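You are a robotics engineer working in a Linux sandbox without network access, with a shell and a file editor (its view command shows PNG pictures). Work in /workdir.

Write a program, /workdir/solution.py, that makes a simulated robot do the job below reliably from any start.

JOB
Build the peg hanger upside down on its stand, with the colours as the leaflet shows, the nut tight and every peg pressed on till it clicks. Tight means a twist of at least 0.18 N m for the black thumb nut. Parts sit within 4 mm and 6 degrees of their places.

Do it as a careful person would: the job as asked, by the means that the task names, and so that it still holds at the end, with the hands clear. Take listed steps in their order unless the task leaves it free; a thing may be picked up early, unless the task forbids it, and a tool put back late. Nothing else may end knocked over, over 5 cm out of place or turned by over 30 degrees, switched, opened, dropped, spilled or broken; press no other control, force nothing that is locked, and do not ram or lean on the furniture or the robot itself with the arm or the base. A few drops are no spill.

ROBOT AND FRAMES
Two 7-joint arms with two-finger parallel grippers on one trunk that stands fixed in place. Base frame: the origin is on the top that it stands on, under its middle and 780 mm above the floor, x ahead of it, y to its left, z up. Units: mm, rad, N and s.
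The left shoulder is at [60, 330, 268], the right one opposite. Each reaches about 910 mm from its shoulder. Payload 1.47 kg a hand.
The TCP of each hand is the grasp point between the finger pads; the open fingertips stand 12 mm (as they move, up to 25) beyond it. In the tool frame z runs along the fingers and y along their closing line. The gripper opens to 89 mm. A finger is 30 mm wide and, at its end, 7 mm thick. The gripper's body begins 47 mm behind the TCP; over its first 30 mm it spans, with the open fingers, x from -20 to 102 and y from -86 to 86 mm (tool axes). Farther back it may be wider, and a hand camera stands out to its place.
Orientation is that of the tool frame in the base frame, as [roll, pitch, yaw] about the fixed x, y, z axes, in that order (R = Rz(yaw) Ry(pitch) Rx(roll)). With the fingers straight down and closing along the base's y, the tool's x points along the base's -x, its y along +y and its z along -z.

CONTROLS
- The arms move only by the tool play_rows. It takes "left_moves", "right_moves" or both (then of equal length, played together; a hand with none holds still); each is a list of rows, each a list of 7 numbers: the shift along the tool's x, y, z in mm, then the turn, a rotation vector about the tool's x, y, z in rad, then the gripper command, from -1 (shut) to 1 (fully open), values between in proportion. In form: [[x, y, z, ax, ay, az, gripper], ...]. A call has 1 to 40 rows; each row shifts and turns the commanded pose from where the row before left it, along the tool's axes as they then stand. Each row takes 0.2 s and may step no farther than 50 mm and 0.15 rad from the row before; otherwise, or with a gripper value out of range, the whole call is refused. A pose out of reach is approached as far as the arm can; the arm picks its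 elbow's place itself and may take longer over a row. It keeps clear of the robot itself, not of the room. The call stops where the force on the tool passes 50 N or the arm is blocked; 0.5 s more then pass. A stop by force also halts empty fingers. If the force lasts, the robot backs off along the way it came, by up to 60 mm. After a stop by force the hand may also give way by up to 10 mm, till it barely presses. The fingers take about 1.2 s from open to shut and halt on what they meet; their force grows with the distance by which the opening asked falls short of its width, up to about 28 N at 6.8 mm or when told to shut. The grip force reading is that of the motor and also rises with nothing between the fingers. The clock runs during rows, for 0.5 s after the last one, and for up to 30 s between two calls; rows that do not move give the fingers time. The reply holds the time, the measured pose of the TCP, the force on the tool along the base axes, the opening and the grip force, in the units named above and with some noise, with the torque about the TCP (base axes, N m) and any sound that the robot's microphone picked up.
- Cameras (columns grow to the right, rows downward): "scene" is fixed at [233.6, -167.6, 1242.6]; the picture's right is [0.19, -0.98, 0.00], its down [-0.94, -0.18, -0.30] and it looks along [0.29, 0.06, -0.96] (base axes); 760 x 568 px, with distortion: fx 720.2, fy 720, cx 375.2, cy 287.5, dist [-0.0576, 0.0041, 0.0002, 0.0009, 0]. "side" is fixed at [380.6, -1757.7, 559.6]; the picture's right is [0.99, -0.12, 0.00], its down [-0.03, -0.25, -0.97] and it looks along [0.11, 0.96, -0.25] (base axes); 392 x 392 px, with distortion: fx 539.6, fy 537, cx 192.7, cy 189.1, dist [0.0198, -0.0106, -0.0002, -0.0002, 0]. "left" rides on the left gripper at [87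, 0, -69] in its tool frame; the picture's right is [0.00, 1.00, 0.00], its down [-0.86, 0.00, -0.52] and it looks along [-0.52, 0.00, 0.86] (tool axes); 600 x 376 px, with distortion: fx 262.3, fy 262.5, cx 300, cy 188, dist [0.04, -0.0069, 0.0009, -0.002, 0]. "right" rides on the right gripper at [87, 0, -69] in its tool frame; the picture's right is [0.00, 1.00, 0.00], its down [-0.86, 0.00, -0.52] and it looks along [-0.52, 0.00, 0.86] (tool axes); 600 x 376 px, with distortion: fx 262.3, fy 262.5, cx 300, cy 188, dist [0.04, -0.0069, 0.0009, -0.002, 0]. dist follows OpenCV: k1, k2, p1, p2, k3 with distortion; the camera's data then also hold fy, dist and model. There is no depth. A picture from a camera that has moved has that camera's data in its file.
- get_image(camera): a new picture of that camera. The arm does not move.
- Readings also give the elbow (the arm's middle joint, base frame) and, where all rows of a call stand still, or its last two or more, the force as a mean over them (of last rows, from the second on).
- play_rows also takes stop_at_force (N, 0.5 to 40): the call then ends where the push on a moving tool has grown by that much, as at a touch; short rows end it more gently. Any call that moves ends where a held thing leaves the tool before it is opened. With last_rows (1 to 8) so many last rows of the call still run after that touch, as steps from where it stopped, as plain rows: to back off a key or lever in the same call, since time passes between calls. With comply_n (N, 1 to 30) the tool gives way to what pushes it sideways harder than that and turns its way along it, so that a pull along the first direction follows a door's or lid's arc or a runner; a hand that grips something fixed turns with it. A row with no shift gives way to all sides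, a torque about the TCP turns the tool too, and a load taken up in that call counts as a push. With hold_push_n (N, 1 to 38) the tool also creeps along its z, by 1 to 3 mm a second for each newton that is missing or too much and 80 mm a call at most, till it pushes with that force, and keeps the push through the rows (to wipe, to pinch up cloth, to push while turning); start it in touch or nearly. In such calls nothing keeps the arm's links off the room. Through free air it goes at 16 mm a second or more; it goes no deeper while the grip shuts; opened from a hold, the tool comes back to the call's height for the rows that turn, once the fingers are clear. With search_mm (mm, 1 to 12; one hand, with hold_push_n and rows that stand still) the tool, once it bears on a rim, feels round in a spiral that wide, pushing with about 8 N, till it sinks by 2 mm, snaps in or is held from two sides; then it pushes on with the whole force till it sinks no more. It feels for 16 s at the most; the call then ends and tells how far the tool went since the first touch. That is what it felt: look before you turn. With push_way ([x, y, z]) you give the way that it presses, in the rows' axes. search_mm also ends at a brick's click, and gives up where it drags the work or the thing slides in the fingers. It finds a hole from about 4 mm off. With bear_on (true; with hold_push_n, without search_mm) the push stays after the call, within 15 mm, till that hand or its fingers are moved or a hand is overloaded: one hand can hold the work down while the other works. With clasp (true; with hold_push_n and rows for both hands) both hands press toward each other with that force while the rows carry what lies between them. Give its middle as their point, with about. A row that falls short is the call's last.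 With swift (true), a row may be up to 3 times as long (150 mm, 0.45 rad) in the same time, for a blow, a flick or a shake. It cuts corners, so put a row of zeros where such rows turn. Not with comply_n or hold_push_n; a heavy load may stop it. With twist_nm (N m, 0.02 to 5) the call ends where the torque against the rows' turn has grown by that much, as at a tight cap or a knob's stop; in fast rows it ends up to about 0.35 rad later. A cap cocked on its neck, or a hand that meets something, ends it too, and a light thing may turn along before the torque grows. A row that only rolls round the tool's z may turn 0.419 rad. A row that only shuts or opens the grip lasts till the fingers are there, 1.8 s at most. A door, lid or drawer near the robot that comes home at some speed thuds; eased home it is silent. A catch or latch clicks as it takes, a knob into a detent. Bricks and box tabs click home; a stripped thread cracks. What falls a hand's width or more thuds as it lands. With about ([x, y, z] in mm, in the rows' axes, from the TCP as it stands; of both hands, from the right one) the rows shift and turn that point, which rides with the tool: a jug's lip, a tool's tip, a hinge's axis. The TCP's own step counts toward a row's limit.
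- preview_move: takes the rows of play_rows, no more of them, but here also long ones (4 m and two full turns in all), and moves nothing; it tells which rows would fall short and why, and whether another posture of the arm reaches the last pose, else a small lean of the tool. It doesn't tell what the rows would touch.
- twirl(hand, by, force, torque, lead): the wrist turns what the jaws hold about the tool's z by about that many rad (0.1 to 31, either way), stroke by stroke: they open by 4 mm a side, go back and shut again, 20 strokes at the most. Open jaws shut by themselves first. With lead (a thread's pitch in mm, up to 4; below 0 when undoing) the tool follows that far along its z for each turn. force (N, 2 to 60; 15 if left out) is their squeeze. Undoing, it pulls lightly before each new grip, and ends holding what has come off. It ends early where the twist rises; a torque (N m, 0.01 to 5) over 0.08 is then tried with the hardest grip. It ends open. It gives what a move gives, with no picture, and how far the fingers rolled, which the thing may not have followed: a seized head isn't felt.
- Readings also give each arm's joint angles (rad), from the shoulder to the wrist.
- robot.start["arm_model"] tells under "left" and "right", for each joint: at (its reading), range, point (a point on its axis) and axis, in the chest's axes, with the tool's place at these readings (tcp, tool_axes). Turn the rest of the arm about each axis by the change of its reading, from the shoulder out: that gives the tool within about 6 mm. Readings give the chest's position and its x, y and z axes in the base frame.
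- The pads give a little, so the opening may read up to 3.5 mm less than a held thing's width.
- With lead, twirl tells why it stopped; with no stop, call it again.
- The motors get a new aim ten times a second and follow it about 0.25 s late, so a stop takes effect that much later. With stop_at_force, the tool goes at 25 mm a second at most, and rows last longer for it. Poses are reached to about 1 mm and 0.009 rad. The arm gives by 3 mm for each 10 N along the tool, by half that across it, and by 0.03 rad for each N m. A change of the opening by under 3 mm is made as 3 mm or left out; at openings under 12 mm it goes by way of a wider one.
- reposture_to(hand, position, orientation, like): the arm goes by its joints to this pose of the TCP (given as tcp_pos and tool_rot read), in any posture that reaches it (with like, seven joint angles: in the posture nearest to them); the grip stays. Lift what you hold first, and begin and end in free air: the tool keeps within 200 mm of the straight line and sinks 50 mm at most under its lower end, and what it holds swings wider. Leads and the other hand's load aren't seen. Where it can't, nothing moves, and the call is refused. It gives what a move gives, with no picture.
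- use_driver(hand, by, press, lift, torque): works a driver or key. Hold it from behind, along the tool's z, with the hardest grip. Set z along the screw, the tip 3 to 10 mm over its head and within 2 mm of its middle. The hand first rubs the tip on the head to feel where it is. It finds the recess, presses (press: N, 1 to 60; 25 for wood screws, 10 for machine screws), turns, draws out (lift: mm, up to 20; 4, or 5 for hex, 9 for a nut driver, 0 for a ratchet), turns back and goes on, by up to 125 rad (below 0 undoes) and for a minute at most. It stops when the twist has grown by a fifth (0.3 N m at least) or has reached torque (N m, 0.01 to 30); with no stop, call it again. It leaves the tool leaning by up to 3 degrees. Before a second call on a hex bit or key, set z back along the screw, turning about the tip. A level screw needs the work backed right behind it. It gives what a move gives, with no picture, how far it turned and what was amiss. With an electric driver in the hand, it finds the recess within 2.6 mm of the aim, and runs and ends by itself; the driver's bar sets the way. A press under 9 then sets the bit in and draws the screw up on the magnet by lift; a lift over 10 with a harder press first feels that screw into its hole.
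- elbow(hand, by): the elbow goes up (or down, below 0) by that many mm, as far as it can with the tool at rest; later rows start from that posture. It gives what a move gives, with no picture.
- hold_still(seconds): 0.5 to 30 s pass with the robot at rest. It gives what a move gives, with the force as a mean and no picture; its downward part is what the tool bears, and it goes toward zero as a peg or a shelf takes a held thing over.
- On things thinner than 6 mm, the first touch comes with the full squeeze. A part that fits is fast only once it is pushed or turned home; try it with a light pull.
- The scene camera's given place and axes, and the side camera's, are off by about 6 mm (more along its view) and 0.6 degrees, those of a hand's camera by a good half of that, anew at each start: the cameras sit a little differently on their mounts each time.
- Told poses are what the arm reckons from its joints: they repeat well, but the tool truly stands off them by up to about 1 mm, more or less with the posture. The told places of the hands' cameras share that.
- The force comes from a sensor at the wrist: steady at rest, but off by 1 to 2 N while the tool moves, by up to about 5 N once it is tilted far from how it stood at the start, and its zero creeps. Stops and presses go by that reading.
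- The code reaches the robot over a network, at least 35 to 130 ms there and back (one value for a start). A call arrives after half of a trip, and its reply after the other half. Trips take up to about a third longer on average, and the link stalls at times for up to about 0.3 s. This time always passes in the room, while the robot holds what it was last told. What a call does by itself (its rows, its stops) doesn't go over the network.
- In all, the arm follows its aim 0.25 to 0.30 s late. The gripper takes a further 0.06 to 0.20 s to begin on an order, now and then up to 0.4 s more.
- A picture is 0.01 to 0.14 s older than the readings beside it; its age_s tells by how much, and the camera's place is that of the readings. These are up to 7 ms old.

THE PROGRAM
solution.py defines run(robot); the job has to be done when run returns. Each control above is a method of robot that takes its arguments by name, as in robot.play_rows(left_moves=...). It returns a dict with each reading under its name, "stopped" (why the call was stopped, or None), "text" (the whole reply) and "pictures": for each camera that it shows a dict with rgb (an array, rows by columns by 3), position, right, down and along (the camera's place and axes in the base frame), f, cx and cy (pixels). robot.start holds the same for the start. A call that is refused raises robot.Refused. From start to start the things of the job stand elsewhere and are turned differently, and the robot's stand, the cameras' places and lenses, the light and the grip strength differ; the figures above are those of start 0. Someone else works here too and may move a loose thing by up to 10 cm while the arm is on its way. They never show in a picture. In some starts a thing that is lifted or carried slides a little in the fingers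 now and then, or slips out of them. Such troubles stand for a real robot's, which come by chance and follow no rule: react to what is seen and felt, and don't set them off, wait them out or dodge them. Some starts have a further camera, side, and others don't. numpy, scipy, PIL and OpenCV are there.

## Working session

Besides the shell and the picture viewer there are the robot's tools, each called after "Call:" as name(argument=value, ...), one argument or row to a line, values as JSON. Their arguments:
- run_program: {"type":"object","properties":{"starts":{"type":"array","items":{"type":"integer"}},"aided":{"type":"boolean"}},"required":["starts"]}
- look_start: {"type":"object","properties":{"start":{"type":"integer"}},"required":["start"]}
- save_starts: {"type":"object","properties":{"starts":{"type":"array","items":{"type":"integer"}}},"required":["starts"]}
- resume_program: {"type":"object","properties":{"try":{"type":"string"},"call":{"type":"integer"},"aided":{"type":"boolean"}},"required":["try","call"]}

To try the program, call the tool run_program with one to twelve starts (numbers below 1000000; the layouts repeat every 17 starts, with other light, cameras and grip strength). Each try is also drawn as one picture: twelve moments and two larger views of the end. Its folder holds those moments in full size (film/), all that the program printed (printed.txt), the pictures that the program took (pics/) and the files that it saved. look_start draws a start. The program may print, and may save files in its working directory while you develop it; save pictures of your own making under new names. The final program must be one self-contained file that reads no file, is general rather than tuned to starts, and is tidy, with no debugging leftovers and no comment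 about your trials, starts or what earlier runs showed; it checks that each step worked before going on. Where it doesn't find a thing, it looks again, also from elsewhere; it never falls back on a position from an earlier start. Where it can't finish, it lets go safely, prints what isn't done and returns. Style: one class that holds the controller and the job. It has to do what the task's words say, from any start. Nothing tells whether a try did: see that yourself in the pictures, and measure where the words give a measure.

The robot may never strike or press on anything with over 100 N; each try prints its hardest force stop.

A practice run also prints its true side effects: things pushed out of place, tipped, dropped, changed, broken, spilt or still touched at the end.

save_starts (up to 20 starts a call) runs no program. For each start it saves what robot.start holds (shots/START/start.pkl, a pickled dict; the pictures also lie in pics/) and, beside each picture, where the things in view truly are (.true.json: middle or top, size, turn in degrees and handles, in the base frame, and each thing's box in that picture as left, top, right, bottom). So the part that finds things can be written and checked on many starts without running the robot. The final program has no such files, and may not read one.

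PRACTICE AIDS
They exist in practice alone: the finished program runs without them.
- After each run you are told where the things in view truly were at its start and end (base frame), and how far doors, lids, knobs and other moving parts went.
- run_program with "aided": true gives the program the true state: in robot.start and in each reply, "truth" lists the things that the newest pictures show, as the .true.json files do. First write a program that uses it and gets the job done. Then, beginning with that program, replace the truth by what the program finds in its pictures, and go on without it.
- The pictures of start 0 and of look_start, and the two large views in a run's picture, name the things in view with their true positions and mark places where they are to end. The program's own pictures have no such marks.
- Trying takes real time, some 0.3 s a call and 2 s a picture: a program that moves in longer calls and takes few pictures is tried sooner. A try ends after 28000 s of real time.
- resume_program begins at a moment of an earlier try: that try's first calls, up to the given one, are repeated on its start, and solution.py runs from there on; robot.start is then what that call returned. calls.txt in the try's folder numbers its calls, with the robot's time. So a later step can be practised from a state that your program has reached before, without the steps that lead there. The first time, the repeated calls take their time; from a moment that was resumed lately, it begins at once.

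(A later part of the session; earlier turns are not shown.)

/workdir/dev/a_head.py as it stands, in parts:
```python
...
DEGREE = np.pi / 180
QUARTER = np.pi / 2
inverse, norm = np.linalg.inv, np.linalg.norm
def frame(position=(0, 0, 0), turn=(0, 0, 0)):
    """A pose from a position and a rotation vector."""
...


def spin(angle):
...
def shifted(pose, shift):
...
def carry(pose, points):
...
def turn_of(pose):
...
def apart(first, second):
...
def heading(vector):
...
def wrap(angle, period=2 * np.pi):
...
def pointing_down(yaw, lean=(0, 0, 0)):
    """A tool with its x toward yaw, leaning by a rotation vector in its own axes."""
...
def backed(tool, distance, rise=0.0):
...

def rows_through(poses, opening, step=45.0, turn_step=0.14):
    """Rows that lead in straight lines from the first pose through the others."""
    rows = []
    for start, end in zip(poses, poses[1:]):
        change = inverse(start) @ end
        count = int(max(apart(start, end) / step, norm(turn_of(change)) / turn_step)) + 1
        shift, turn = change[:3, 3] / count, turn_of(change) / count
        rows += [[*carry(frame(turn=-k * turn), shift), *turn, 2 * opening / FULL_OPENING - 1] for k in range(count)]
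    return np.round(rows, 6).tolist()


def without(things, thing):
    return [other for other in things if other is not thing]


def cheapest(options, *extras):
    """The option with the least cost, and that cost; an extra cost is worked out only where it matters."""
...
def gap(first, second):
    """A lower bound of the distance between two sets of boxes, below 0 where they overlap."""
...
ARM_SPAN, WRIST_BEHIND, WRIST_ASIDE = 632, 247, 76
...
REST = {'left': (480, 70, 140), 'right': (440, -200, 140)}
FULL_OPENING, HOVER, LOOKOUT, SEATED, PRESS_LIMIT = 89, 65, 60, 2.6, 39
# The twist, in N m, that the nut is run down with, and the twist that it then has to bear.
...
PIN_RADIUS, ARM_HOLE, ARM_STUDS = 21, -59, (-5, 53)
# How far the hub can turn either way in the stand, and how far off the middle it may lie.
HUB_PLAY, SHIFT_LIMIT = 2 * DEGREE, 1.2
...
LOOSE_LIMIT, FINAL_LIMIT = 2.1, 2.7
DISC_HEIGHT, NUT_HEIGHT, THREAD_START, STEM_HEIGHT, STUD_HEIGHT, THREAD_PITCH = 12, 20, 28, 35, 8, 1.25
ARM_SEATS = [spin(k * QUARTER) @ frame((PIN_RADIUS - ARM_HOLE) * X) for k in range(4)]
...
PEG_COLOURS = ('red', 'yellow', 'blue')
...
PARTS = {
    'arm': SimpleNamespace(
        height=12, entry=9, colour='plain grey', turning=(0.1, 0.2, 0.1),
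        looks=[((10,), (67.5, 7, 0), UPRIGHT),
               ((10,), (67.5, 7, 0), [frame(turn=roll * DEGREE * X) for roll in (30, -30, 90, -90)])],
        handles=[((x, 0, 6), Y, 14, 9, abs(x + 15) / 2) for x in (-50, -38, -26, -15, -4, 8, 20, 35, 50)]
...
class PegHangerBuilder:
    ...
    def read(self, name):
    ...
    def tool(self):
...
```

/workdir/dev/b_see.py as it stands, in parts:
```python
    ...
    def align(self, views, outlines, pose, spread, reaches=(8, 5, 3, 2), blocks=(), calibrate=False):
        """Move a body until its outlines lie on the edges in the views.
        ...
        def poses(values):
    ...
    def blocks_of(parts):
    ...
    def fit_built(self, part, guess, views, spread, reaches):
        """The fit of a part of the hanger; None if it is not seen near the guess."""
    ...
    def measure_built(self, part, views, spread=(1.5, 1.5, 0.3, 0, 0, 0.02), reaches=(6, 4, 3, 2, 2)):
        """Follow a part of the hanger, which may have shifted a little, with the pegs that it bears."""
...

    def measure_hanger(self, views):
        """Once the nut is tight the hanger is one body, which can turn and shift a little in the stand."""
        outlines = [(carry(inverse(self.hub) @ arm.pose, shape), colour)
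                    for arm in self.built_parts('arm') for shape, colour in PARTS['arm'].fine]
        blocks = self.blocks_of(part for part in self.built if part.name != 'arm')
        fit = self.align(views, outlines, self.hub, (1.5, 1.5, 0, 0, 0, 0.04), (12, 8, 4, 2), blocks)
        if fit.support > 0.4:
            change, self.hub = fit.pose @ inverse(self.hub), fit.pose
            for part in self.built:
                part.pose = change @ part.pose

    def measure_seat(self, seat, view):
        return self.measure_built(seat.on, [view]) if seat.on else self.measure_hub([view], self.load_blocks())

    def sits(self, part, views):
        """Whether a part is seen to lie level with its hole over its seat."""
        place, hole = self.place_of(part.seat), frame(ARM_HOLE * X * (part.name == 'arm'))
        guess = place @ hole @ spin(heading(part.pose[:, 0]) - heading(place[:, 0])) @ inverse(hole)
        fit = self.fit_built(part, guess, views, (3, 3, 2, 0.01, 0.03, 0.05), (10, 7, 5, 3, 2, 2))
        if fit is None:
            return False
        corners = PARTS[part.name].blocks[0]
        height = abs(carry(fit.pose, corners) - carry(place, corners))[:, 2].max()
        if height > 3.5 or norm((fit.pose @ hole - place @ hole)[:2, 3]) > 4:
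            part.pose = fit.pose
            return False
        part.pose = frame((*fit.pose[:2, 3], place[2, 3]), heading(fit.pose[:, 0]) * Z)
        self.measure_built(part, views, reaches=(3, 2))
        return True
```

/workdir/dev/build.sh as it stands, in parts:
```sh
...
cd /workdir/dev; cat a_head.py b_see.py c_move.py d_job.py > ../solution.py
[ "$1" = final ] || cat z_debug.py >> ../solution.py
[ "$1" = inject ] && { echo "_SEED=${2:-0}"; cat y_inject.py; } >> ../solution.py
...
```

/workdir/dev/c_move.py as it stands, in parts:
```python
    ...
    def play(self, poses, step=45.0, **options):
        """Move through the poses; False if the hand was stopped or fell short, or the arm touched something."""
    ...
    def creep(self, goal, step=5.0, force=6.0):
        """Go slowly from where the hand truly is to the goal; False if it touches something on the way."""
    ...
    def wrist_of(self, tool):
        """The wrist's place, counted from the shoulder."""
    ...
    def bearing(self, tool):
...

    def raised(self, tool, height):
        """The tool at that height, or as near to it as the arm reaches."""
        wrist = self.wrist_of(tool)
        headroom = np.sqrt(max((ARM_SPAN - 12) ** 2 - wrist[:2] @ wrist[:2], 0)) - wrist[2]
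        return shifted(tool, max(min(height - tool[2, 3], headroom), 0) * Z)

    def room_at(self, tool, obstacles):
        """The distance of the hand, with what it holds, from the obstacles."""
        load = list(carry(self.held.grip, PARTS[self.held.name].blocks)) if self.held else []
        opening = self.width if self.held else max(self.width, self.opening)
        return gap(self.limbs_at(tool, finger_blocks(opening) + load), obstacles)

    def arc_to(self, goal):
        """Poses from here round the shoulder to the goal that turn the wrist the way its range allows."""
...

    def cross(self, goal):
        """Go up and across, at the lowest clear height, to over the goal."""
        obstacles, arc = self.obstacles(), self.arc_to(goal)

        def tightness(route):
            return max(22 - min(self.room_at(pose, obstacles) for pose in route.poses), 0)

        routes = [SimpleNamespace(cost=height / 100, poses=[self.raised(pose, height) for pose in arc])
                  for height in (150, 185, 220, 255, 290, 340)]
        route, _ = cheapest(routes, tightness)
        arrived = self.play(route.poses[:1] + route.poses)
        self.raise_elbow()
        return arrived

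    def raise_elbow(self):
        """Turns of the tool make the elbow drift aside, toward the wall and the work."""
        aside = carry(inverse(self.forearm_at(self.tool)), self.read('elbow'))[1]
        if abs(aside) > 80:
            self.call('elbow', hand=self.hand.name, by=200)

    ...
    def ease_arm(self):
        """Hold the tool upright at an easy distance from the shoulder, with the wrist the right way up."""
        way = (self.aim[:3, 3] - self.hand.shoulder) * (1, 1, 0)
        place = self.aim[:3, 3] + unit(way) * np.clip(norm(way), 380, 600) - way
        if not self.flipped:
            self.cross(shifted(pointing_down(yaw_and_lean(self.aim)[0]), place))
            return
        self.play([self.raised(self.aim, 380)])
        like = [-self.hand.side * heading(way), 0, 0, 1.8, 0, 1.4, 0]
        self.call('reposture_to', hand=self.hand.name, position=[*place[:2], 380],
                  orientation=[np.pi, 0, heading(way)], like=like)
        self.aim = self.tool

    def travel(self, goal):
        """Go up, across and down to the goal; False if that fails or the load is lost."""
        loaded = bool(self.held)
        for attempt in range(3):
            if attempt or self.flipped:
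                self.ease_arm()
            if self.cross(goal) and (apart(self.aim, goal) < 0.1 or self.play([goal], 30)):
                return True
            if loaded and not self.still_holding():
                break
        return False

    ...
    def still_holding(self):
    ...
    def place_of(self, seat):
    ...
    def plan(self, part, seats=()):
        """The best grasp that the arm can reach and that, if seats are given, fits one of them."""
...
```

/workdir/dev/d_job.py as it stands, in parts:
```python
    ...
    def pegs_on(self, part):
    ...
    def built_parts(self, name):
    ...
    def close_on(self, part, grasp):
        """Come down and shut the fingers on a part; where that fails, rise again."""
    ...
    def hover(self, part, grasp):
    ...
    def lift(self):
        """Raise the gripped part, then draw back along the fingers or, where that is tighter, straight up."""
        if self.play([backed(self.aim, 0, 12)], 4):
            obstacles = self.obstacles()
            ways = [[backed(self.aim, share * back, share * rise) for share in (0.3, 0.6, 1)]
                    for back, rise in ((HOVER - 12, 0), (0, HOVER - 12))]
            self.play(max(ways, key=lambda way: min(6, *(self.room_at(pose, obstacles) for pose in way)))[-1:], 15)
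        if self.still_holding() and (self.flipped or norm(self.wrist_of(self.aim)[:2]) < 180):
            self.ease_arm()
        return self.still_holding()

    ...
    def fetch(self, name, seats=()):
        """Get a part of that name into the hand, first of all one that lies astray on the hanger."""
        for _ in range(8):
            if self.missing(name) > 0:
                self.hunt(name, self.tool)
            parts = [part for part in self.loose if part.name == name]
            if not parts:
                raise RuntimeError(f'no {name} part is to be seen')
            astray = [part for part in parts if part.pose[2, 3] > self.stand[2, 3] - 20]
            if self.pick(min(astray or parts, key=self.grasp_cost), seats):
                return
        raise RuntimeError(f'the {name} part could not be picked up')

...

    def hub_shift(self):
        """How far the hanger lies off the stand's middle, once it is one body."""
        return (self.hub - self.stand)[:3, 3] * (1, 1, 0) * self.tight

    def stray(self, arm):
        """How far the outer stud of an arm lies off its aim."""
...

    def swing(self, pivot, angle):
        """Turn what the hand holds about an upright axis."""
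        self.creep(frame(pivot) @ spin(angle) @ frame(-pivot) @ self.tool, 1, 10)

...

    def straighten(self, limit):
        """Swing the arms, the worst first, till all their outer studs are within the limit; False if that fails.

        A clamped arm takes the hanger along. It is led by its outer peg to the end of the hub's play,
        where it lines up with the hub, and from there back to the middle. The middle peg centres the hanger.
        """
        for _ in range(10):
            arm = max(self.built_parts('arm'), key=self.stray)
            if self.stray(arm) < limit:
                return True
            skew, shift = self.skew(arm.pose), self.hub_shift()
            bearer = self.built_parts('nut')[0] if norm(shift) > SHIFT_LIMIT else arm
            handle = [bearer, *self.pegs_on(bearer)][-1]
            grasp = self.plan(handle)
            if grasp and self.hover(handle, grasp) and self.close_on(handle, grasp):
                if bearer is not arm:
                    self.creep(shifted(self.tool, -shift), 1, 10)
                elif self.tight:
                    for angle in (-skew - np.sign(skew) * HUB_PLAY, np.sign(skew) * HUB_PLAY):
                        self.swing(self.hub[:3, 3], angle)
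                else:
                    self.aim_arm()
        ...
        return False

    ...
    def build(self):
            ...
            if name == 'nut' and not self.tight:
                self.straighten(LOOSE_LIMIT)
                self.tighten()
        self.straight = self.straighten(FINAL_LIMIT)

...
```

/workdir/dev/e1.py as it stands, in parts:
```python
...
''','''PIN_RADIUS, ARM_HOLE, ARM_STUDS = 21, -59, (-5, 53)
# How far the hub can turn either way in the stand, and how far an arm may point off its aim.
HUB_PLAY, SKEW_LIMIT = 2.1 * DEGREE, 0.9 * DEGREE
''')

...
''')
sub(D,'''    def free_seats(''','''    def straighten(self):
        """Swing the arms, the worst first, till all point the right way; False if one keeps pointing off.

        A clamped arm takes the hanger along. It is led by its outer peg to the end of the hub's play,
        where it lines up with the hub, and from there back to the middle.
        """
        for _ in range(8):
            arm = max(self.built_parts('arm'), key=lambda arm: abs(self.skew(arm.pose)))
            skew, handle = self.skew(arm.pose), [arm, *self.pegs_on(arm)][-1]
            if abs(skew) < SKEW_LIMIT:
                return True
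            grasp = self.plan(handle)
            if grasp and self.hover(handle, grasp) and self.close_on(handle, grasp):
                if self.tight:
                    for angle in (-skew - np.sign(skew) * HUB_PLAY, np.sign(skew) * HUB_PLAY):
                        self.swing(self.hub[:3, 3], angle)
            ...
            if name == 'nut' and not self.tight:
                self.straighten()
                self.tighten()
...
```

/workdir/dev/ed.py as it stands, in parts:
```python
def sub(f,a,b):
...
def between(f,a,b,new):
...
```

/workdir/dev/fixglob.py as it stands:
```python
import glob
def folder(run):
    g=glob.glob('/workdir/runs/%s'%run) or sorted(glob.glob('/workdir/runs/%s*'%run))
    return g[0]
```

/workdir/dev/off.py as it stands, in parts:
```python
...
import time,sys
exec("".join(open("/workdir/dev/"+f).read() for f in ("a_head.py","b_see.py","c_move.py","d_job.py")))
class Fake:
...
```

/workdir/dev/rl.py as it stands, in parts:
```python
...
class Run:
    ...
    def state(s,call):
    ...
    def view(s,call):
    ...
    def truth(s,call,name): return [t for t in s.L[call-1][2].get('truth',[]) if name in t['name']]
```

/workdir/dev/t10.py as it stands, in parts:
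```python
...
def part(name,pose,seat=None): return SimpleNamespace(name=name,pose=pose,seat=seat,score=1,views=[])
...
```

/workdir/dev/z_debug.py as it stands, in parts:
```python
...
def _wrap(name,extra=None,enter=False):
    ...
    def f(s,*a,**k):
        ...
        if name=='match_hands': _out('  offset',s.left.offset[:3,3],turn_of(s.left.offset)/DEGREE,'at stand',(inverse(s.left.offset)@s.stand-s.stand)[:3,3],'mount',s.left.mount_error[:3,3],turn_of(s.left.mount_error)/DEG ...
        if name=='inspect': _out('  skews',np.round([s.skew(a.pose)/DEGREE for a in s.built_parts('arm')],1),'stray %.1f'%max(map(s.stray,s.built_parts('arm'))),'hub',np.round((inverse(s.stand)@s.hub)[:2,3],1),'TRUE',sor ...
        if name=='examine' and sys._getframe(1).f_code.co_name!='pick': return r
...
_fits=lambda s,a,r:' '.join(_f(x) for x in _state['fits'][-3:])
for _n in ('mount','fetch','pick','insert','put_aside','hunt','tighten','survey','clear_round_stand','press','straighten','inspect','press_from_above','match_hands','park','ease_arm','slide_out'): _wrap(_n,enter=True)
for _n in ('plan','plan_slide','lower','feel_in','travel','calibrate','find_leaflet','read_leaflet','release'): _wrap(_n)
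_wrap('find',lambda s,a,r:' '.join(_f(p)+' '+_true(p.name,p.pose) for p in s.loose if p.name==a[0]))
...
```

```bash
cd /workdir/dev; cat ed.py; for f in a_head b_see c_move d_job; do cp $f.py ${f}_v6.py; done; cat > ch1.py <<'E'
from ed import *
between('a_head.py','def rows_through','def without','''def steps_through(poses, step, turn_step=0.14):
    """Closely spaced poses on straight lines from the first pose through the others."""
    steps = list(poses[:1])
    for start, end in zip(poses, poses[1:]):
        change = inverse(start) @ end
        count = int(max(apart(start, end) / step, norm(turn_of(change)) / turn_step)) + 1
        steps += [start @ frame(k / count * change[:3, 3], k / count * turn_of(change)) for k in range(1, count + 1)]
    return steps


def rows_through(poses, opening, step=45.0, turn_step=0.14):
    steps = steps_through(poses, step, turn_step)
    changes = [inverse(start) @ end for start, end in zip(steps, steps[1:])]
    return np.round([[*change[:3, 3], *turn_of(change), 2 * opening / FULL_OPENING - 1] for change in changes],
                    6).tolist()


''')
between('c_move.py','    def raised','    def room_at','''    def raised(self, tool, height):
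        """The tool at that height at least, pointing away from the shoulder as far as the arm's reach needs."""
        place, axis = frame((*tool[:2, 3], max(height, tool[2, 3]))), -spin(self.bearing(tool))[:3, 1]
        for lean in np.radians(range(0, 46, 2)):
            pose = place @ frame(turn=lean * axis) @ frame(-tool[:3, 3]) @ tool
            if norm(self.wrist_of(pose)) < ARM_SPAN - 12:
                break
        return pose

''')
between('c_move.py','    def cross','    def raise_elbow','''    def step_out(self, back=0):
        """Draw back so far along the fingers or upward; where the way up would be blocked, go sideways instead."""
        obstacles = self.obstacles()
        enough = min(self.room_at(self.aim, obstacles), 6) - 0.5

        def tightness(step):
            way = steps_through([self.aim, step.tool, self.raised(step.tool, 220)], 12)
            return 5 * max(enough - min(self.room_at(pose, obstacles) for pose in way), 0)

        steps = [SimpleNamespace(cost=0, tool=backed(self.aim, back)),
                 SimpleNamespace(cost=1, tool=backed(self.aim, 0, back))]
        steps += [SimpleNamespace(cost=10 + length / 10, tool=shifted(self.aim, length * spin(way)[:3, 0]))
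                  for way in np.arange(12) * QUARTER / 3 for length in (20, 45, 80)]
        step, _ = cheapest(steps, tightness)
        if apart(step.tool, self.aim) > 1:
            self.play([step.tool], 15)

    def cross(self, goal):
        """Go up and across, at the lowest clear height, to over the goal."""
        self.step_out()
        obstacles, arc = self.obstacles(), self.arc_to(goal)

        def tightness(route):
            route.poses = [self.raised(pose, route.height) for pose in arc]
            return sum(max(22 - self.room_at(pose, obstacles), 0) for pose in route.poses)

        route, _ = cheapest([SimpleNamespace(cost=height / 100, height=height) for height in CROSSING_HEIGHTS],
                            tightness)
        arrived = self.play(route.poses[:1] + route.poses)
        self.raise_elbow()
        return arrived

''')
sub('c_move.py','''        self.play([self.raised(self.aim, 380)])
''','''        self.step_out()
        self.play([self.raised(self.aim, 380)])
''')
sub('c_move.py','(apart(self.aim, goal) < 0.1 or self.play([goal], 30))','(np.allclose(self.aim, goal, atol=0.01) or self.creep(goal, 30, 10))')
sub('a_head.py','''FULL_OPENING, HOVER,''','''CROSSING_HEIGHTS = (150, 185, 220, 255, 290, 340)
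FULL_OPENING, HOVER,''')
between('d_job.py','''        """Raise the gripped part, then draw''','''        if self.still_holding() and (self.flipped''','''        """Raise the gripped part and draw back with it; False if it is lost."""
        if self.play([backed(self.aim, 0, 12)], 4):
            self.step_out(HOVER - 12)
''')
sub('d_job.py','''first of all one that lies astray on the hanger."""''','''first of all one that the growing hanger would shut in."""''')
sub('d_job.py','''astray = [part for part in parts if part.pose[2, 3] > self.stand[2, 3] - 20]''','''astray = [part for part in parts if name in PEG_COLOURS and apart(part.pose, self.hub) < 170
                      or part.pose[2, 3] > self.stand[2, 3] - 20]''')
# straighten by the arms' headings alone
between('d_job.py','    def hub_shift','    def swing','')
sub('d_job.py','''    def straighten(self, limit):
        """Swing the arms, the worst first, till all their outer studs are within the limit; False if that fails.

        A clamped arm takes the hanger along. It is led by its outer peg to the end of the hub's play,
        where it lines up with the hub, and from there back to the middle. The middle peg centres the hanger.
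        """
        for _ in range(10):
            arm = max(self.built_parts('arm'), key=self.stray)
            if self.stray(arm) < limit:
                return True
            skew, shift = self.skew(arm.pose), self.hub_shift()
            bearer = self.built_parts('nut')[0] if norm(shift) > SHIFT_LIMIT else arm
            handle = [bearer, *self.pegs_on(bearer)][-1]
            grasp = self.plan(handle)
            if grasp and self.hover(handle, grasp) and self.close_on(handle, grasp):
                if bearer is not arm:
                    self.creep(shifted(self.tool, -shift), 1, 10)
                elif self.tight:
''','''    def straighten(self):
        """Swing the arms, the worst first, till they all point where they should; False if that fails.

        A clamped arm takes the hanger along. It is led by its outer peg to the end of the hub's play,
        where it lines up with the hub, and from there back to the middle.
        """
        for _ in range(10):
            arm = max(self.built_parts('arm'), key=lambda arm: abs(self.skew(arm.pose)))
            skew, handle = self.skew(arm.pose), [arm, *self.pegs_on(arm)][-1]
            if abs(skew) < SKEW_LIMIT:
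                return True
            grasp = self.plan(handle)
            if grasp and self.hover(handle, grasp) and self.close_on(handle, grasp):
                if self.tight:
''')
sub('d_job.py','self.straighten(LOOSE_LIMIT)','self.straighten()')
sub('d_job.py','self.straighten(FINAL_LIMIT)','self.straighten()')
between('a_head.py','# How far the hub can turn either way','DISC_HEIGHT, NUT_HEIGHT','''# How far the hub can turn either way in the stand, and how far an arm may point off its aim.
HUB_PLAY, SKEW_LIMIT = 2 * DEGREE, 0.9 * DEGREE
''')
sub('z_debug.py',"'stray %.1f'%max(map(s.stray,s.built_parts('arm')))","'stray -'")
sub('z_debug.py',"'slide_out'): _wrap","'slide_out'): _wrap")
E
python ch1.py; grep -n "def on_seat\|def sits" b_see.py
```

```text
def sub(f,a,b):
    s=open(f).read(); assert s.count(a)==1,(f,a,s.count(a)); open(f,'w').write(s.replace(a,b))
def between(f,a,b,new):
    s=open(f).read(); i=s.index(a); j=s.index(b,i) if b else len(s); open(f,'w').write(s[:i]+new+s[j:])
406:    def sits(self, part, views):
```

```bash
cd /workdir/dev; cat > ch2.py <<'E'
from ed import *
between('b_see.py','    def measure_hanger','    def measure_seat','''    def on_seat(self, part):
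        """The pose of a built part with its hole exactly over its seat, turned as it was last seen."""
        place, hole = self.place_of(part.seat), frame(ARM_HOLE * X * (part.name == 'arm'))
        return place @ hole @ spin(heading(part.pose[:, 0]) - heading(place[:, 0])) @ inverse(hole)

    def measure_hanger(self, views):
        """Once the nut is tight the hanger is one body, which can turn and shift a little in the stand."""
        outlines = [(carry(inverse(self.hub) @ self.on_seat(arm), shape), colour)
                    for arm in self.built_parts('arm') for shape, colour in PARTS['arm'].fine]
        blocks = self.blocks_of(part for part in self.built if part.name != 'arm')
        centred = shifted(self.hub, (self.stand - self.hub)[:3, 3] * (1, 1, 0))
        turned = self.align(views, outlines, centred, (0, 0, 0, 0, 0, 0.04), (12, 8, 5), blocks)
        fit = self.align(views, outlines, turned.pose, (1, 1, 0, 0, 0, 0.02), (4, 3, 2), blocks)
        if fit.support > 0.4:
            change, self.hub = fit.pose @ inverse(self.hub), fit.pose
            for part in self.built:
                part.pose = change @ part.pose

''')
sub('b_see.py','''        guess = place @ hole @ spin(heading(part.pose[:, 0]) - heading(place[:, 0])) @ inverse(hole)
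        fit = self.fit_built(part, guess, views,''','''        fit = self.fit_built(part, self.on_seat(part), views,''')
E
python ch2.py; cat > e16.py <<'E'
"""hanger measurement after tightening, replayed"""
from rl import *
import re,copy
from fixglob import folder
runs=sys.argv[1:]
for run in runs:
    R=Run(run);d=folder(run)
    calls=[int(m[1]) for m in re.finditer(r'> inspect call (\d+)',open(d+'/trace.txt').read())]
    out=[];worst=0;bad=0
    for c in calls:
        b=R.state(c)
        if not b.tight: continue
        cs=[p for p in R.pics if p>c][:2]
        if len(cs)<2: continue
        vs=[R.view(p) for p in cs]
        tr=[t for t in R.truth(cs[1],'hanger arm') if 95<t['centre'][2]<101]
        if len(tr)<4: continue
        b.measure_hanger(vs)
        seated=[b.sits(p,vs) for p in b.built]
        off=(b.stand[:3,3]-np.array([490.3,-37.5,89]))[:2]
        errs=[];yerr=[]
        for a in b.built_parts('arm'):
            t=min(tr,key=lambda t:norm(t['centre']-a.pose[:3,3]))
            errs.append(norm(a.pose[:2,3]-off-t['centre'][:2]));yerr.append(abs(wrap(heading(a.pose[:,0])/DEGREE-t['yaw'])))
        out.append('%s%.1f/%.1f/%.1f%s'%(b.hand.name[0],max(errs),max(yerr),norm((b.hub-b.stand)[:2,3]),'' if all(seated) else '!'+','.join(p.name for p,s in zip(b.built,seated) if not s)))
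    print(run,' '.join(out),flush=True)
E
(python e16.py 026_start12 026_start9 026_start5 025_start5 025_start12 024_start11 > o1.txt 2>&1 &  python e16.py 026_start15 025_start9 025_start16 025_start15 024_start3 024_start12 024_start13 > o2.txt 2>&1; wait); cat o1.txt o2.txt
```

```text
026_start12 l1.0/0.6/0.9 l1.1/0.3/0.8 l1.0/0.6/0.8 l0.9/0.6/0.9 l0.8/0.5/0.9 l4.2/0.3/0.3!yellow l3.3/0.4/0.7 l1.2/0.6/0.4 r4.1/0.5/0.9!arm,arm,yellow,yellow r1.9/0.7/0.5!arm,yellow r1.9/0.6/0.4!arm,yellow r1.8/0.6/0.4!arm,yellow r2.4/0.5/0.2!arm r2.1/0.4/0.3!arm,yellow r2.6/0.6/0.2!arm,yellow r1.5/0.5/0.2!arm r2.7/0.5/0.5!arm,yellow r1.9/0.5/0.4!arm,yellow r1.7/0.5/0.2!arm,yellow
026_start9 l1.0/0.6/0.1 l0.8/0.5/0.4 l0.9/0.5/0.6 l0.7/0.4/1.2 l1.2/0.4/0.7 l0.8/0.7/0.4 l4.0/0.6/0.5 l0.8/0.5/1.4 l2.7/0.6/1.0 l1.3/0.7/2.0 l0.9/0.6/0.6 l0.9/0.6/0.9 l0.8/0.6/0.9 l1.4/0.7/0.8 l1.8/0.4/1.6 l2.1/0.5/1.4 l2.3/0.6/1.6 l1.6/0.6/1.0 l1.5/0.4/1.3
026_start5 l0.8/0.3/0.2 l0.6/0.7/0.2 l0.4/0.5/0.7 l1.1/0.5/0.1 l0.7/0.5/0.7 l2.0/0.6/0.6 l3.6/0.5/0.3!arm l0.7/0.6/0.4 r1.3/0.4/1.0 r1.1/0.5/1.6 r1.5/0.7/1.0
025_start5 
025_start12 l0.9/0.6/0.6 l1.1/0.5/1.0 l0.8/0.6/0.7 l0.8/0.6/0.8 l0.9/0.3/0.7 l3.8/0.6/0.8!yellow l3.7/0.4/0.4!arm l1.2/0.6/0.9
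024_start11 l1.2/0.3/1.6 l1.0/0.4/1.2 l0.8/0.4/1.4 l1.2/0.6/1.0 l0.8/0.4/1.5 l2.8/0.5/1.4 l3.5/0.7/1.4 l1.4/0.6/1.2 l3.3/0.4/1.0
026_start15 l0.7/0.3/1.0 l1.0/0.5/1.8 l1.2/0.3/0.7 r0.5/0.5/1.0
025_start9 l0.5/0.5/2.0 l0.6/0.7/1.6 l0.7/0.7/1.3 l0.8/0.6/1.8
025_start16 l1.2/0.3/1.2 l1.1/0.2/0.7 l0.9/0.2/0.8 l0.9/0.4/0.5
025_start15 
024_start3 l0.8/0.4/1.0 l1.0/0.3/1.0 l1.1/0.6/1.1 l1.1/0.5/1.1 l0.9/0.4/0.5 l2.9/0.4/0.5 l4.1/0.6/0.5!arm l0.8/0.5/0.9 l0.8/0.5/0.4 l0.9/0.6/0.6
024_start12 l0.9/0.4/0.6 l0.7/0.5/0.7 l0.7/0.6/1.1 l0.8/0.6/0.5 l0.6/0.6/0.5 l4.2/0.7/0.7!yellow l1.2/1.8/0.7
024_start13 
```

```bash
cd /workdir/dev; cat > ch3.py <<'E'
from ed import *
sub('b_see.py','''        """Whether a part is seen to lie level with its hole over its seat."""
''','''        """Whether a part is seen to lie level with its hole over its seat; a clamped one is sought there first."""
        if self.tight and part.seated:
            part.pose = self.on_seat(part)
            if self.measure_built(part, views, (0.5, 0.5, 0.3, 0, 0, 0.02), (4, 3, 2)):
                return True
''')
E
python ch3.py; (python e16.py 026_start12 026_start9 026_start5 025_start12 > o1.txt 2>&1 &  python e16.py 024_start11 026_start15 025_start9 025_start16 024_start3 024_start12 > o2.txt 2>&1; wait); cat o1.txt o2.txt
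```

```text
026_start12 l0.9/0.6/0.9 l0.9/0.3/0.8 l1.0/0.6/0.8 l0.6/0.6/0.9 l0.5/0.5/0.9 l0.8/0.3/0.3 l0.9/0.5/0.7 l0.7/0.6/0.4 r1.5/0.5/0.9 r1.0/0.3/0.5 r1.1/0.7/0.4 r0.8/0.6/0.4 r0.7/0.6/0.2 r0.7/0.5/0.3 r0.8/0.6/0.2 r1.3/0.5/0.2 r0.8/0.5/0.5 r1.3/0.5/0.4 r1.2/0.5/0.2
026_start9 l0.9/0.6/0.1 l0.5/0.5/0.4 l0.8/0.5/0.6 l0.5/0.4/1.2 l1.0/0.5/0.7 l1.2/0.7/0.4 l1.3/0.6/0.5 l0.9/0.5/1.4 l1.1/0.6/1.0 l1.3/0.7/2.0 l1.1/0.8/0.6 l1.0/0.8/0.9 l0.9/0.8/0.9 l0.8/0.9/0.8 l1.0/0.4/1.6 l1.3/0.5/1.4 l1.5/0.6/1.6 l0.8/0.8/1.0 l0.7/0.4/1.3
026_start5 l1.0/0.2/0.2 l0.8/0.7/0.2 l0.6/0.6/0.7 l0.8/0.5/0.1 l1.0/0.5/0.7 l1.1/0.6/0.6 l1.0/0.5/0.3 l1.2/0.6/0.4 r1.5/0.4/1.0 r2.1/0.5/1.6 r1.5/0.7/1.0
025_start12 l0.9/0.6/0.6 l0.8/0.4/1.0 l0.7/0.6/0.7 l0.8/0.6/0.8 l1.1/0.2/0.7 l0.7/0.6/0.8 l0.7/0.4/0.4 l1.2/0.6/0.9
024_start11 l1.2/0.3/1.6 l0.8/0.3/1.2 l0.8/0.4/1.4 l1.1/0.6/1.0 l0.9/0.4/1.5 l1.3/0.5/1.4 l1.0/0.7/1.4 l1.7/0.7/1.2 l1.5/0.4/1.0
026_start15 l0.8/0.3/1.0 l0.8/0.5/1.8 l0.9/0.4/0.7 r0.4/0.4/1.0
025_start9 l0.7/0.5/2.0 l0.6/0.7/1.6 l1.0/0.6/1.3 l0.7/0.6/1.8
025_start16 l1.3/0.3/1.2 l0.9/0.1/0.7 l0.9/0.2/0.8 l0.8/0.4/0.5
024_start3 l0.7/0.4/1.0 l1.0/0.3/1.0 l1.1/0.6/1.1 l1.0/0.6/1.1 l1.0/0.5/0.5 l1.1/0.4/0.5 l0.8/0.6/0.5 l1.1/0.6/0.9 l1.5/0.6/0.4 l1.1/0.6/0.6
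024_start12 l0.9/0.4/0.6 l0.5/0.5/0.7 l0.6/0.6/1.1 l0.8/0.6/0.5 l0.5/0.6/0.5 l0.6/0.7/0.7 l1.4/1.7/0.7
```

```bash
cd /workdir/dev; python sm.py 024_start12 | cut -c1-1500 | tail -c 700; grep -n "> inspect" ../runs/024_start12/trace.txt | tail -3;  grep "skews" ../runs/024_start12/trace.txt | tail -4; tail -32 ../runs/024_start12/trace.txt | grep -v '#' | cut -c1-200
```

```text
AD[#558  press of base, trunk or arm so far: 109 N | stops so far: 1] BAD[#559 mething outside); the commanded pose is now the measured one] STOP[#559  the arm was blocked (forearm on something ou] EASE BAD[#560  press of base, trunk or arm so far: 109 N | stops so far: 2] BAD[#561  press of base, trunk or arm so far: 109 N | stops so far: 2] TRAVELFAIL ~ BAD[#562  press of base, trunk or arm so far: 109 N | stops so far: 2] EASE BAD[#563  press of base, trunk or arm so far: 109 N | stops so far: 2] BAD[#564  press of base, trunk or arm so far: 109 N | stops so far: 2] EASE BAD[#565  press of base, trunk or arm so far: 109 N | stops so far: 2] BAD[#566  press of base, trunk or arm so far: 1
775: > inspect call 429
898: > inspect call 496
961: > inspect call 528
   skews [-0.1  1.6  0.6 -0.2] stray 3.3 hub [0.2 0.3] TRUE [(0, 0), (1, 1), (2, 0), (3, 0)] [0.0]
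   skews [ 0.1  1.8  0.8 -0. ] stray 3.9 hub [0.3 0.2] TRUE [(0, 0), (1, 2), (2, 1), (3, 0)] [0.0]
   skews [-0.9  0.7 -0.2 -1.1] stray 3.0 hub [-0.9  0.5] TRUE [(0, -1), (1, 1), (2, 0), (3, -1)] [-1.0]
   skews [-1.5  0.3 -0.8 -1.6] stray 4.4 hub [-1.   0.3] TRUE [(0, -2), (1, 0), (2, -1), (3, -2)] [-1.0]
  = lower P(339.8 -146.7 14.7 y-51.5 t90.0) -> -0.11  pic 109 0.0s
  = release -> blueP(339.8 -147.3 14.8 y-51.7 t90.2)s0.77  pic 109 0.0s
 < put_aside -> None  pic 109 0.7s
 > fetch blue [16] call 556
  > pick blueP(339.8 -147.3 14.8 y-51.7 t90.2)s0.77 [16] call 556
   > park call 556
    > ease_arm call 557
    < ease_arm -> None  pic 109 0.0s
    > ease_arm call 559
    < ease_arm -> None  pic 109 0.0s
    = travel T(360.1 579.8 407.9 y39.8 p0 r-0) -> False  pic 109 0.1s
> park call 561
 > ease_arm call 562
 < ease_arm -> None  pic 109 0.0s
 > ease_arm call 564
 < ease_arm -> None  pic 109 0.0s
 = travel T(360.1 579.8 407.9 y39.8 p0 r-0) -> False  pic 109 0.0s
```

```bash
cd /workdir/dev; cat > h6.py <<'E'
from rl import *
R=Run('024_start12');c=528;b=R.state(c)
cs=[p for p in R.pics if p>c][:2];print(cs,max(k for k in R.snaps if k<=c))
vs=[R.view(p) for p in cs]
print([(t['centre'],t['yaw']) for t in R.truth(cs[1],'hanger arm')])
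Y_=lambda:[round(heading(a.pose[:,0])/DEGREE,1) for a in b.built_parts('arm')]
print(Y_());b.measure_hanger(vs);print(Y_());print([b.sits(p,vs) for p in b.built]);print(Y_())
E
python h6.py; python det.py 024_start12 496 534 '(= (measure_hanger|sits arm)|skews|#.*(stopped|heard))' | cut -c1-200
```

```text
[530, 532] 500
[([570.0, -40.0, 99.0], -2.0), ([489.0, -118.0, 99.0], -91.0), ([411.0, -37.0, 99.0], -180.0), ([492.0, 42.0, 99.0], 88.0)]
[np.float64(88.7), np.float64(-179.7), np.float64(-90.6), np.float64(-1.5)]
[np.float64(87.6), np.float64(179.3), np.float64(-91.7), np.float64(-2.5)]
[True, True, True, True, True, True, True, True, True, True, True, True]
[np.float64(88.0), np.float64(179.9), np.float64(-91.2), np.float64(-2.0)]
499 hanger [. .] -> None fit(P(490.2 -38.6 89.2 y92.0) 0.86 n506)
499 sits armP(491.8 41.4 89.3 y88.7)s1.04 -> True fit(P(491.8 41.4 89.3 y88.7 t0.1) 0.97 n103)TRUE [491.0, 42.0, 99.0] y89.0 t0 d[-0.8  0.6 -0.3]
499 sits armP(411.5 -38.7 89.2 y-179.7)s1.02 -> True fit(P(411.4 -38.6 89.0 y-179.7) 0.77 n119)TRUE [410.0, -38.0, 99.0] y-179.0 t0 d[-1.5  0.7 -0.2]
499 sits armP(489.8 -118.0 89.2 y-90.6)s1.03 -> True fit(P(489.8 -118.1 89.1 y-90.6 t0.1) 0.98 n159)TRUE [489.0, -118.0, 99.0] y-90.0 t0 d[-0.8  0.  -0.2]
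499 sits armP(569.5 -39.9 89.2 y-1.5)s1.00 -> True fit(P(569.8 -40.0 88.6 y-1.5 t0.2) 0.99 n153)TRUE [569.0, -39.0, 99.0] y-1.0 t0 d[-0.5  0.9 -0.2]
499 ews [-0.9  0.7 -0.2 -1.1] stray 3.0 hub [-0.9  0.5] TRUE [(0, -1), (1, 1), (2, 0), (3, -1)] [-1.0]
518 18 play_ t1206 l [355.2, -38.3, 162.8] F [0.3, -0.5, 0.5] w 12.0 j5 -0.2 j7 1.09 stopped in row 10 (left hand): touch
524 24 play_ t1213 l [355.3, -38.8, 161.4] F [-1.6, 1.5, 29.5] w 12.0 j5 -0.2 j7 1.10 heard: snap
531 hanger [. .] -> None fit(P(490.3 -38.8 89.2 y91.4) 0.93 n509)
531 sits armP(492.7 41.1 89.2 y88.1)s1.04 -> True fit(P(492.7 41.1 89.2 y88.1 t0.1) 0.98 n105)TRUE [492.0, 42.0, 99.0] y88.0 t0 d[-0.7  0.9 -0.2]
531 sits armP(410.2 -38.0 89.1 y179.9)s1.02 -> True fit(P(410.2 -38.0 88.8 y179.9 t0.1) 0.83 n96)TRUE [411.0, -37.0, 99.0] y-180.0 t0 d[ 0.8  1.  -0.1]
531 sits armP(489.0 -118.2 89.2 y-91.2)s1.03 -> True fit(P(489.0 -118.3 88.9 y-91.2 t0.2) 0.97 n157)TRUE [489.0, -118.0, 99.0] y-91.0 t0 d[-0.   0.2 -0.2]
531 sits armP(569.7 -40.7 89.2 y-2.0)s1.00 -> True fit(P(570.0 -40.9 88.6 y-2.1 t0.2) 0.98 n146)TRUE [570.0, -40.0, 99.0] y-2.0 t0 d[ 0.3  0.7 -0.2]
531 ews [-1.5  0.3 -0.8 -1.6] stray 4.4 hub [-1.   0.3] TRUE [(0, -2), (1, 0), (2, -1), (3, -2)] [-1.0]
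```

```bash
cd /workdir/dev; cat > ch4.py <<'E'
from ed import *
sub('d_job.py','''            if self.tight:
                nut.seat.offset''','''            if self.tight:
                self.hub = shifted(self.stand @ spin(QUARTER / 2 - HUB_PLAY), (self.hub - self.stand)[:3, 3])
                nut.seat.offset''')
E
python ch4.py; cat > h4.py <<'E'
from rl import *
import time
def fake(b):
    def play(poses,step=45,**k):
        ob=b.obstacles();st=steps_through([b.aim]+list(poses),12)
        print(' play',len(poses),'to',poses[-1][:3,3].round(),'tilt',round(np.arccos(-poses[-1][2,2])/DEGREE),'min room %.1f'%min(b.room_at(p,ob) for p in st),'max span %.0f'%max(norm(b.wrist_of(p)) for p in st),'max z %.0f'%max(p[2,3] for p in st))
        b.aim=poses[-1];return True
    b.play=play;b.creep=lambda g,*a:play([g]);b.raise_elbow=lambda:None
R=Run('026_start16');b=R.state(422)
b.hand=b.left;b.reading=R.L[429][2];b.aim=b.tool;print(b.tool[:3,3],b.width)
peg=[p for p in b.loose if p.name=='yellow'][0];b.loose=without(b.loose,peg)
peg.grip=inverse(shifted(b.tool,(0,0,-12)))@peg.pose;peg.width=12;b.held=peg
goal=shifted(pointing_down(-29.9*DEGREE,-20*DEGREE*Y),(336.4,-161.6,105.3))
fake(b);t=time.time();b.step_out(53);print(b.travel(goal),time.time()-t)
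R=Run('026_start13');b=R.state(151)
b.hand=b.left;b.reading=R.L[160][2];b.aim=b.tool;print(b.tool[:3,3],b.width)
peg=[p for p in b.loose if p.name=='arm'][0];b.loose=without(b.loose,peg)
peg.grip=inverse(shifted(b.tool,(0,0,-12)))@peg.pose;peg.width=12;b.held=peg
goal=frame(R.L[163][2]['left_tcp_pos'],Rotation.from_euler('xyz',R.L[163][2]['left_tool_rot']).as_rotvec())
fake(b);t=time.time();b.step_out(53);print(b.travel(goal),time.time()-t)
E
python h4.py
```

```text
[661.42 -25.5   52.6 ] 12.0
 play 1 to [671. -10. 102.] tilt 20 min room 8.8 max span 634 max z 102
 play 15 to [ 336. -162.  220.] tilt 20 min room 10.6 max span 634 max z 220
 play 1 to [ 336. -162.  105.] tilt 20 min room 42.1 max span 602 max z 220
True 0.06647372245788574
[563.86  86.39  55.17] 12.0
 play 1 to [609.  86.  55.] tilt 0 min room -0.2 max span 524 max z 55
 play 15 to [ 298. -224.  220.] tilt 50 min room -0.2 max span 559 max z 220
 play 1 to [ 298. -224.  104.] tilt 50 min room 50.0 max span 494 max z 220
True 0.4300506114959717
```

```bash
cd /workdir/dev; cat > ch5.py <<'E'
from ed import *
sub('c_move.py','''        enough = min(self.room_at(self.aim, obstacles), 6) - 0.5

        def tightness(step):
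            way = steps_through([self.aim, step.tool, self.raised(step.tool, 220)], 12)
            return 5 * max(enough - min(self.room_at(pose, obstacles) for pose in way), 0)
''','''        room = self.room_at(self.aim, obstacles)

        def tightness(step):
            way = steps_through([self.aim, step.tool, self.raised(step.tool, 220)], 12)
            return 5 * max(0, *(min(room + apart(pose, self.aim) / 20, 5) - self.room_at(pose, obstacles)
                                for pose in way))
''')
E
python ch5.py; python h4.py
```

```text
[661.42 -25.5   52.6 ] 12.0
 play 1 to [671. -10. 102.] tilt 20 min room 8.8 max span 634 max z 102
 play 15 to [ 336. -162.  220.] tilt 20 min room 10.6 max span 634 max z 220
 play 1 to [ 336. -162.  105.] tilt 20 min room 42.1 max span 602 max z 220
True 0.06814050674438477
[563.86  86.39  55.17] 12.0
 play 1 to [609.  86.  55.] tilt 0 min room -0.2 max span 524 max z 55
 play 15 to [ 298. -224.  220.] tilt 50 min room -0.2 max span 559 max z 220
 play 1 to [ 298. -224.  104.] tilt 50 min room 50.0 max span 494 max z 220
True 0.4266395568847656
```

```bash
cd /workdir/dev; cat >> h4.py <<'E'
b.aim=b.tool;ob=b.obstacles();print('start',b.room_at(b.aim,ob))
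for w in range(0,360,30):
  for L in (45,80):
    t=shifted(b.aim,L*spin(w*DEGREE)[:3,0]);print(w,L,[int(round(b.room_at(p,ob))) for p in steps_through([b.aim,t,b.raised(t,220)],12)])
load=carry(b.aim@peg.grip,PARTS['arm'].blocks)
print([(i,np.mean(o,0).round(),round(gap(load,[o]),1)) for i,o in enumerate(ob) if gap(load,[o])<8])
E
python h4.py | tail -26
```

```text
start 9.033597900823398
0 45 [9, 15, 7, 9, 0, 0, 0, 2, 5, 11, 23, 24, 24, 26, 29, 41, 50, 50, 50]
0 80 [9, 14, 7, 9, -1, -11, -10, -12, -12, -12, -12, -1, 11, 23, 34, 46, 50, 50, 50, 50, 50, 50]
30 45 [9, 9, 1, -3, -3, -2, -2, 4, 8, 11, 13, 14, 17, 26, 32, 41, 50, 50, 50]
30 80 [9, 9, 0, -3, -3, -3, -1, 9, 9, 11, 11, 11, 11, 23, 34, 43, 43, 47, 49, 50, 50, 50]
60 45 [9, 3, -2, -8, -12, -12, -12, -12, -3, -3, 0, 2, 9, 18, 29, 41, 50, 50, 50]
60 80 [9, 3, -2, -8, -12, -11, -9, -14, -14, -14, -13, -1, 11, 17, 17, 17, 26, 29, 41, 50, 50, 50]
90 45 [9, -1, -10, -20, -11, -11, -11, -11, -11, -9, -10, -6, 6, 18, 29, 41, 50, 50, 50]
90 80 [9, -1, -11, -21, -10, -2, -4, -11, -5, 2, 8, 7, 5, 5, 6, 14, 19, 29, 41, 50, 50, 50]
120 45 [9, -2, -13, -19, -7, -7, -7, -7, -7, -7, -10, -5, 6, 18, 29, 41, 50, 50, 50]
120 80 [9, -2, -14, -18, -7, -11, -20, -21, -23, -17, -10, -4, 3, 9, 15, 17, 26, 30, 41, 47, 50, 50]
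150 45 [9, -1, -10, -20, -13, -13, -13, -13, -13, -9, -10, -6, 6, 18, 29, 41, 50, 50, 50]
150 80 [9, -1, -11, -21, -13, -12, -20, -21, -24, -18, -11, -7, -2, 0, 6, 11, 19, 29, 40, 46, 50, 50]
180 45 [9, 3, -2, -8, -13, -13, -13, -13, -13, -9, -10, 2, 10, 18, 29, 41, 50, 50, 50]
180 80 [9, 3, -2, -8, -14, -21, -18, -23, -21, -18, -18, -13, -11, -10, -6, 6, 18, 29, 41, 50, 50, 50]
210 45 [9, 7, -1, -5, -12, -6, -3, -3, -1, -5, -10, -1, 6, 18, 29, 41, 50, 50, 50]
210 80 [9, 7, -1, -5, -13, -18, -22, -18, -18, -12, -14, -13, -11, -10, -1, 6, 18, 29, 41, 50, 50, 50]
240 45 [9, 6, -3, -6, -9, -9, -9, -9, -8, -5, -10, 2, 6, 18, 29, 29, 34, 42, 50]
240 80 [9, 6, -3, -6, -9, -12, -18, -24, -24, -24, -24, -13, -9, -10, 2, 14, 20, 20, 20, 30, 42, 50]
270 45 [9, 7, -3, -13, -23, -23, -23, -23, -13, -5, -10, 2, 14, 22, 23, 23, 30, 42, 50]
270 80 [9, 7, -3, -13, -23, -26, -26, -26, -38, -36, -25, -13, -12, -9, -9, -9, -6, 6, 18, 30, 42, 50]
300 45 [9, 5, 1, -2, -4, -4, -4, -4, -4, -1, 3, 3, 14, 26, 29, 30, 30, 42, 50]
300 80 [9, 5, 1, -2, -5, -8, -10, -13, -13, -13, -13, -13, -3, -3, 9, 21, 26, 26, 26, 30, 42, 50]
330 45 [9, 10, 13, 2, -9, -9, -9, -9, -1, 11, 19, 19, 19, 23, 29, 41, 49, 50, 50]
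330 80 [9, 10, 12, 1, -10, -7, 3, 1, 3, 3, 7, 9, 13, 23, 28, 31, 37, 44, 50, 50, 50, 50]
[]
```

```bash
cd /workdir/dev; cat > ch6.py <<'E'
from ed import *
sub('c_move.py','''        steps += [SimpleNamespace(cost=10 + length / 10, tool=shifted(self.aim, length * spin(way)[:3, 0]))
                  for way in np.arange(12) * QUARTER / 3 for length in (20, 45, 80)]
''','''        steps += [SimpleNamespace(cost=10 + length / 10, tool=shifted(self.aim, carry(spin(way), (length, 0, rise))))
                  for way in np.arange(12) * QUARTER / 3 for length in (20, 45, 80) for rise in (0, 30)]
''')
E
python ch6.py; python h4.py | head -10; cat y_inject.py; cat build.sh
```

```text
[661.42 -25.5   52.6 ] 12.0
 play 1 to [671. -10. 102.] tilt 20 min room 8.8 max span 634 max z 102
 play 15 to [ 336. -162.  220.] tilt 20 min room 10.6 max span 634 max z 220
 play 1 to [ 336. -162.  105.] tilt 20 min room 42.1 max span 602 max z 220
True 0.07274699211120605
[563.86  86.39  55.17] 12.0
 play 1 to [609.  86.  85.] tilt 0 min room 2.1 max span 527 max z 85
 play 15 to [ 298. -224.  220.] tilt 50 min room 2.1 max span 559 max z 220
 play 1 to [ 298. -224.  104.] tilt 50 min room 50.0 max span 494 max z 220
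True 0.835296630859375


# ---- development only: drops on purpose ----
_P={'arm':0.03,'disc':0.15,'nut':0.15,'red':0.4,'yellow':0.3,'blue':0.3}; _rng=[]; _doom={}
_close_on=PegHangerBuilder.close_on
def _co(s,part,grasp):
    if not _rng: _rng.append(np.random.default_rng(int(abs(sum(s.robot.start['left_tcp_pos'])*10))+_SEED))
    ok=_close_on(s,part,grasp); _doom.clear()
    if ok and not any(part is p for p in s.built) and _rng[0].random()<_P[part.name]/(1+2*getattr(s,'drops',0)/3):
        _doom['at']=['lift','cross','cross'][_rng[0].integers(3)]
    return ok
PegHangerBuilder.close_on=_co
_play=PegHangerBuilder.play
def _pl(s,poses,step=45.0,**o):
    caller=sys._getframe(1).f_code.co_name
    if s.held and _doom.get('at')==caller and step>5:
        _doom.clear(); s.drops=getattr(s,'drops',0)+1
        if caller=='lift': poses=[shifted(s.aim,(poses[0]-s.aim)[:3,3]*_rng[0].uniform(0.2,1))]
        else: poses=poses[:1+int(len(poses)*_rng[0].uniform(0,0.9))]
        _play(s,poses,step)
        rows=rows_through([s.aim,shifted(s.aim,_rng[0].normal(0,8,3)*(1,1,0))],s.held.width+10,3)
        s.call('play_rows',**s.moves(rows)); s.aim=s.tool
        s.play([backed(s.aim,0,30)]); s.set_opening(0); s.aim=s.tool
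        _out('DROP',s.held.name,caller,_f(s.tool)); return False
    return _play(s,poses,step,**o)
PegHangerBuilder.play=_pl
#!/bin/bash
cd /workdir/dev; cat a_head.py b_see.py c_move.py d_job.py > ../solution.py
[ "$1" = final ] || cat z_debug.py >> ../solution.py
[ "$1" = inject ] && { echo "_SEED=${2:-0}"; cat y_inject.py; } >> ../solution.py
python -m py_compile ../solution.py && wc -l ../solution.py
```

```bash
cd /workdir/dev; sed -i "s/'lift'/'step_out'/g" y_inject.py; sed -i "s/for _n in ('plan','plan_slide'/for _n in ('step_out','plan','plan_slide'/" z_debug.py; sed -i "s/for _n in ('step_out','plan'/for _n in ('plan'/" z_debug.py; ./build.sh; python -m pyflakes ../solution.py 2>/dev/null | head; grep -n "LOOSE_LIMIT\|FINAL_LIMIT\|SHIFT_LIMIT\|hub_shift\|stray(" ../solution.py
```

```text
1700 ../solution.py
```

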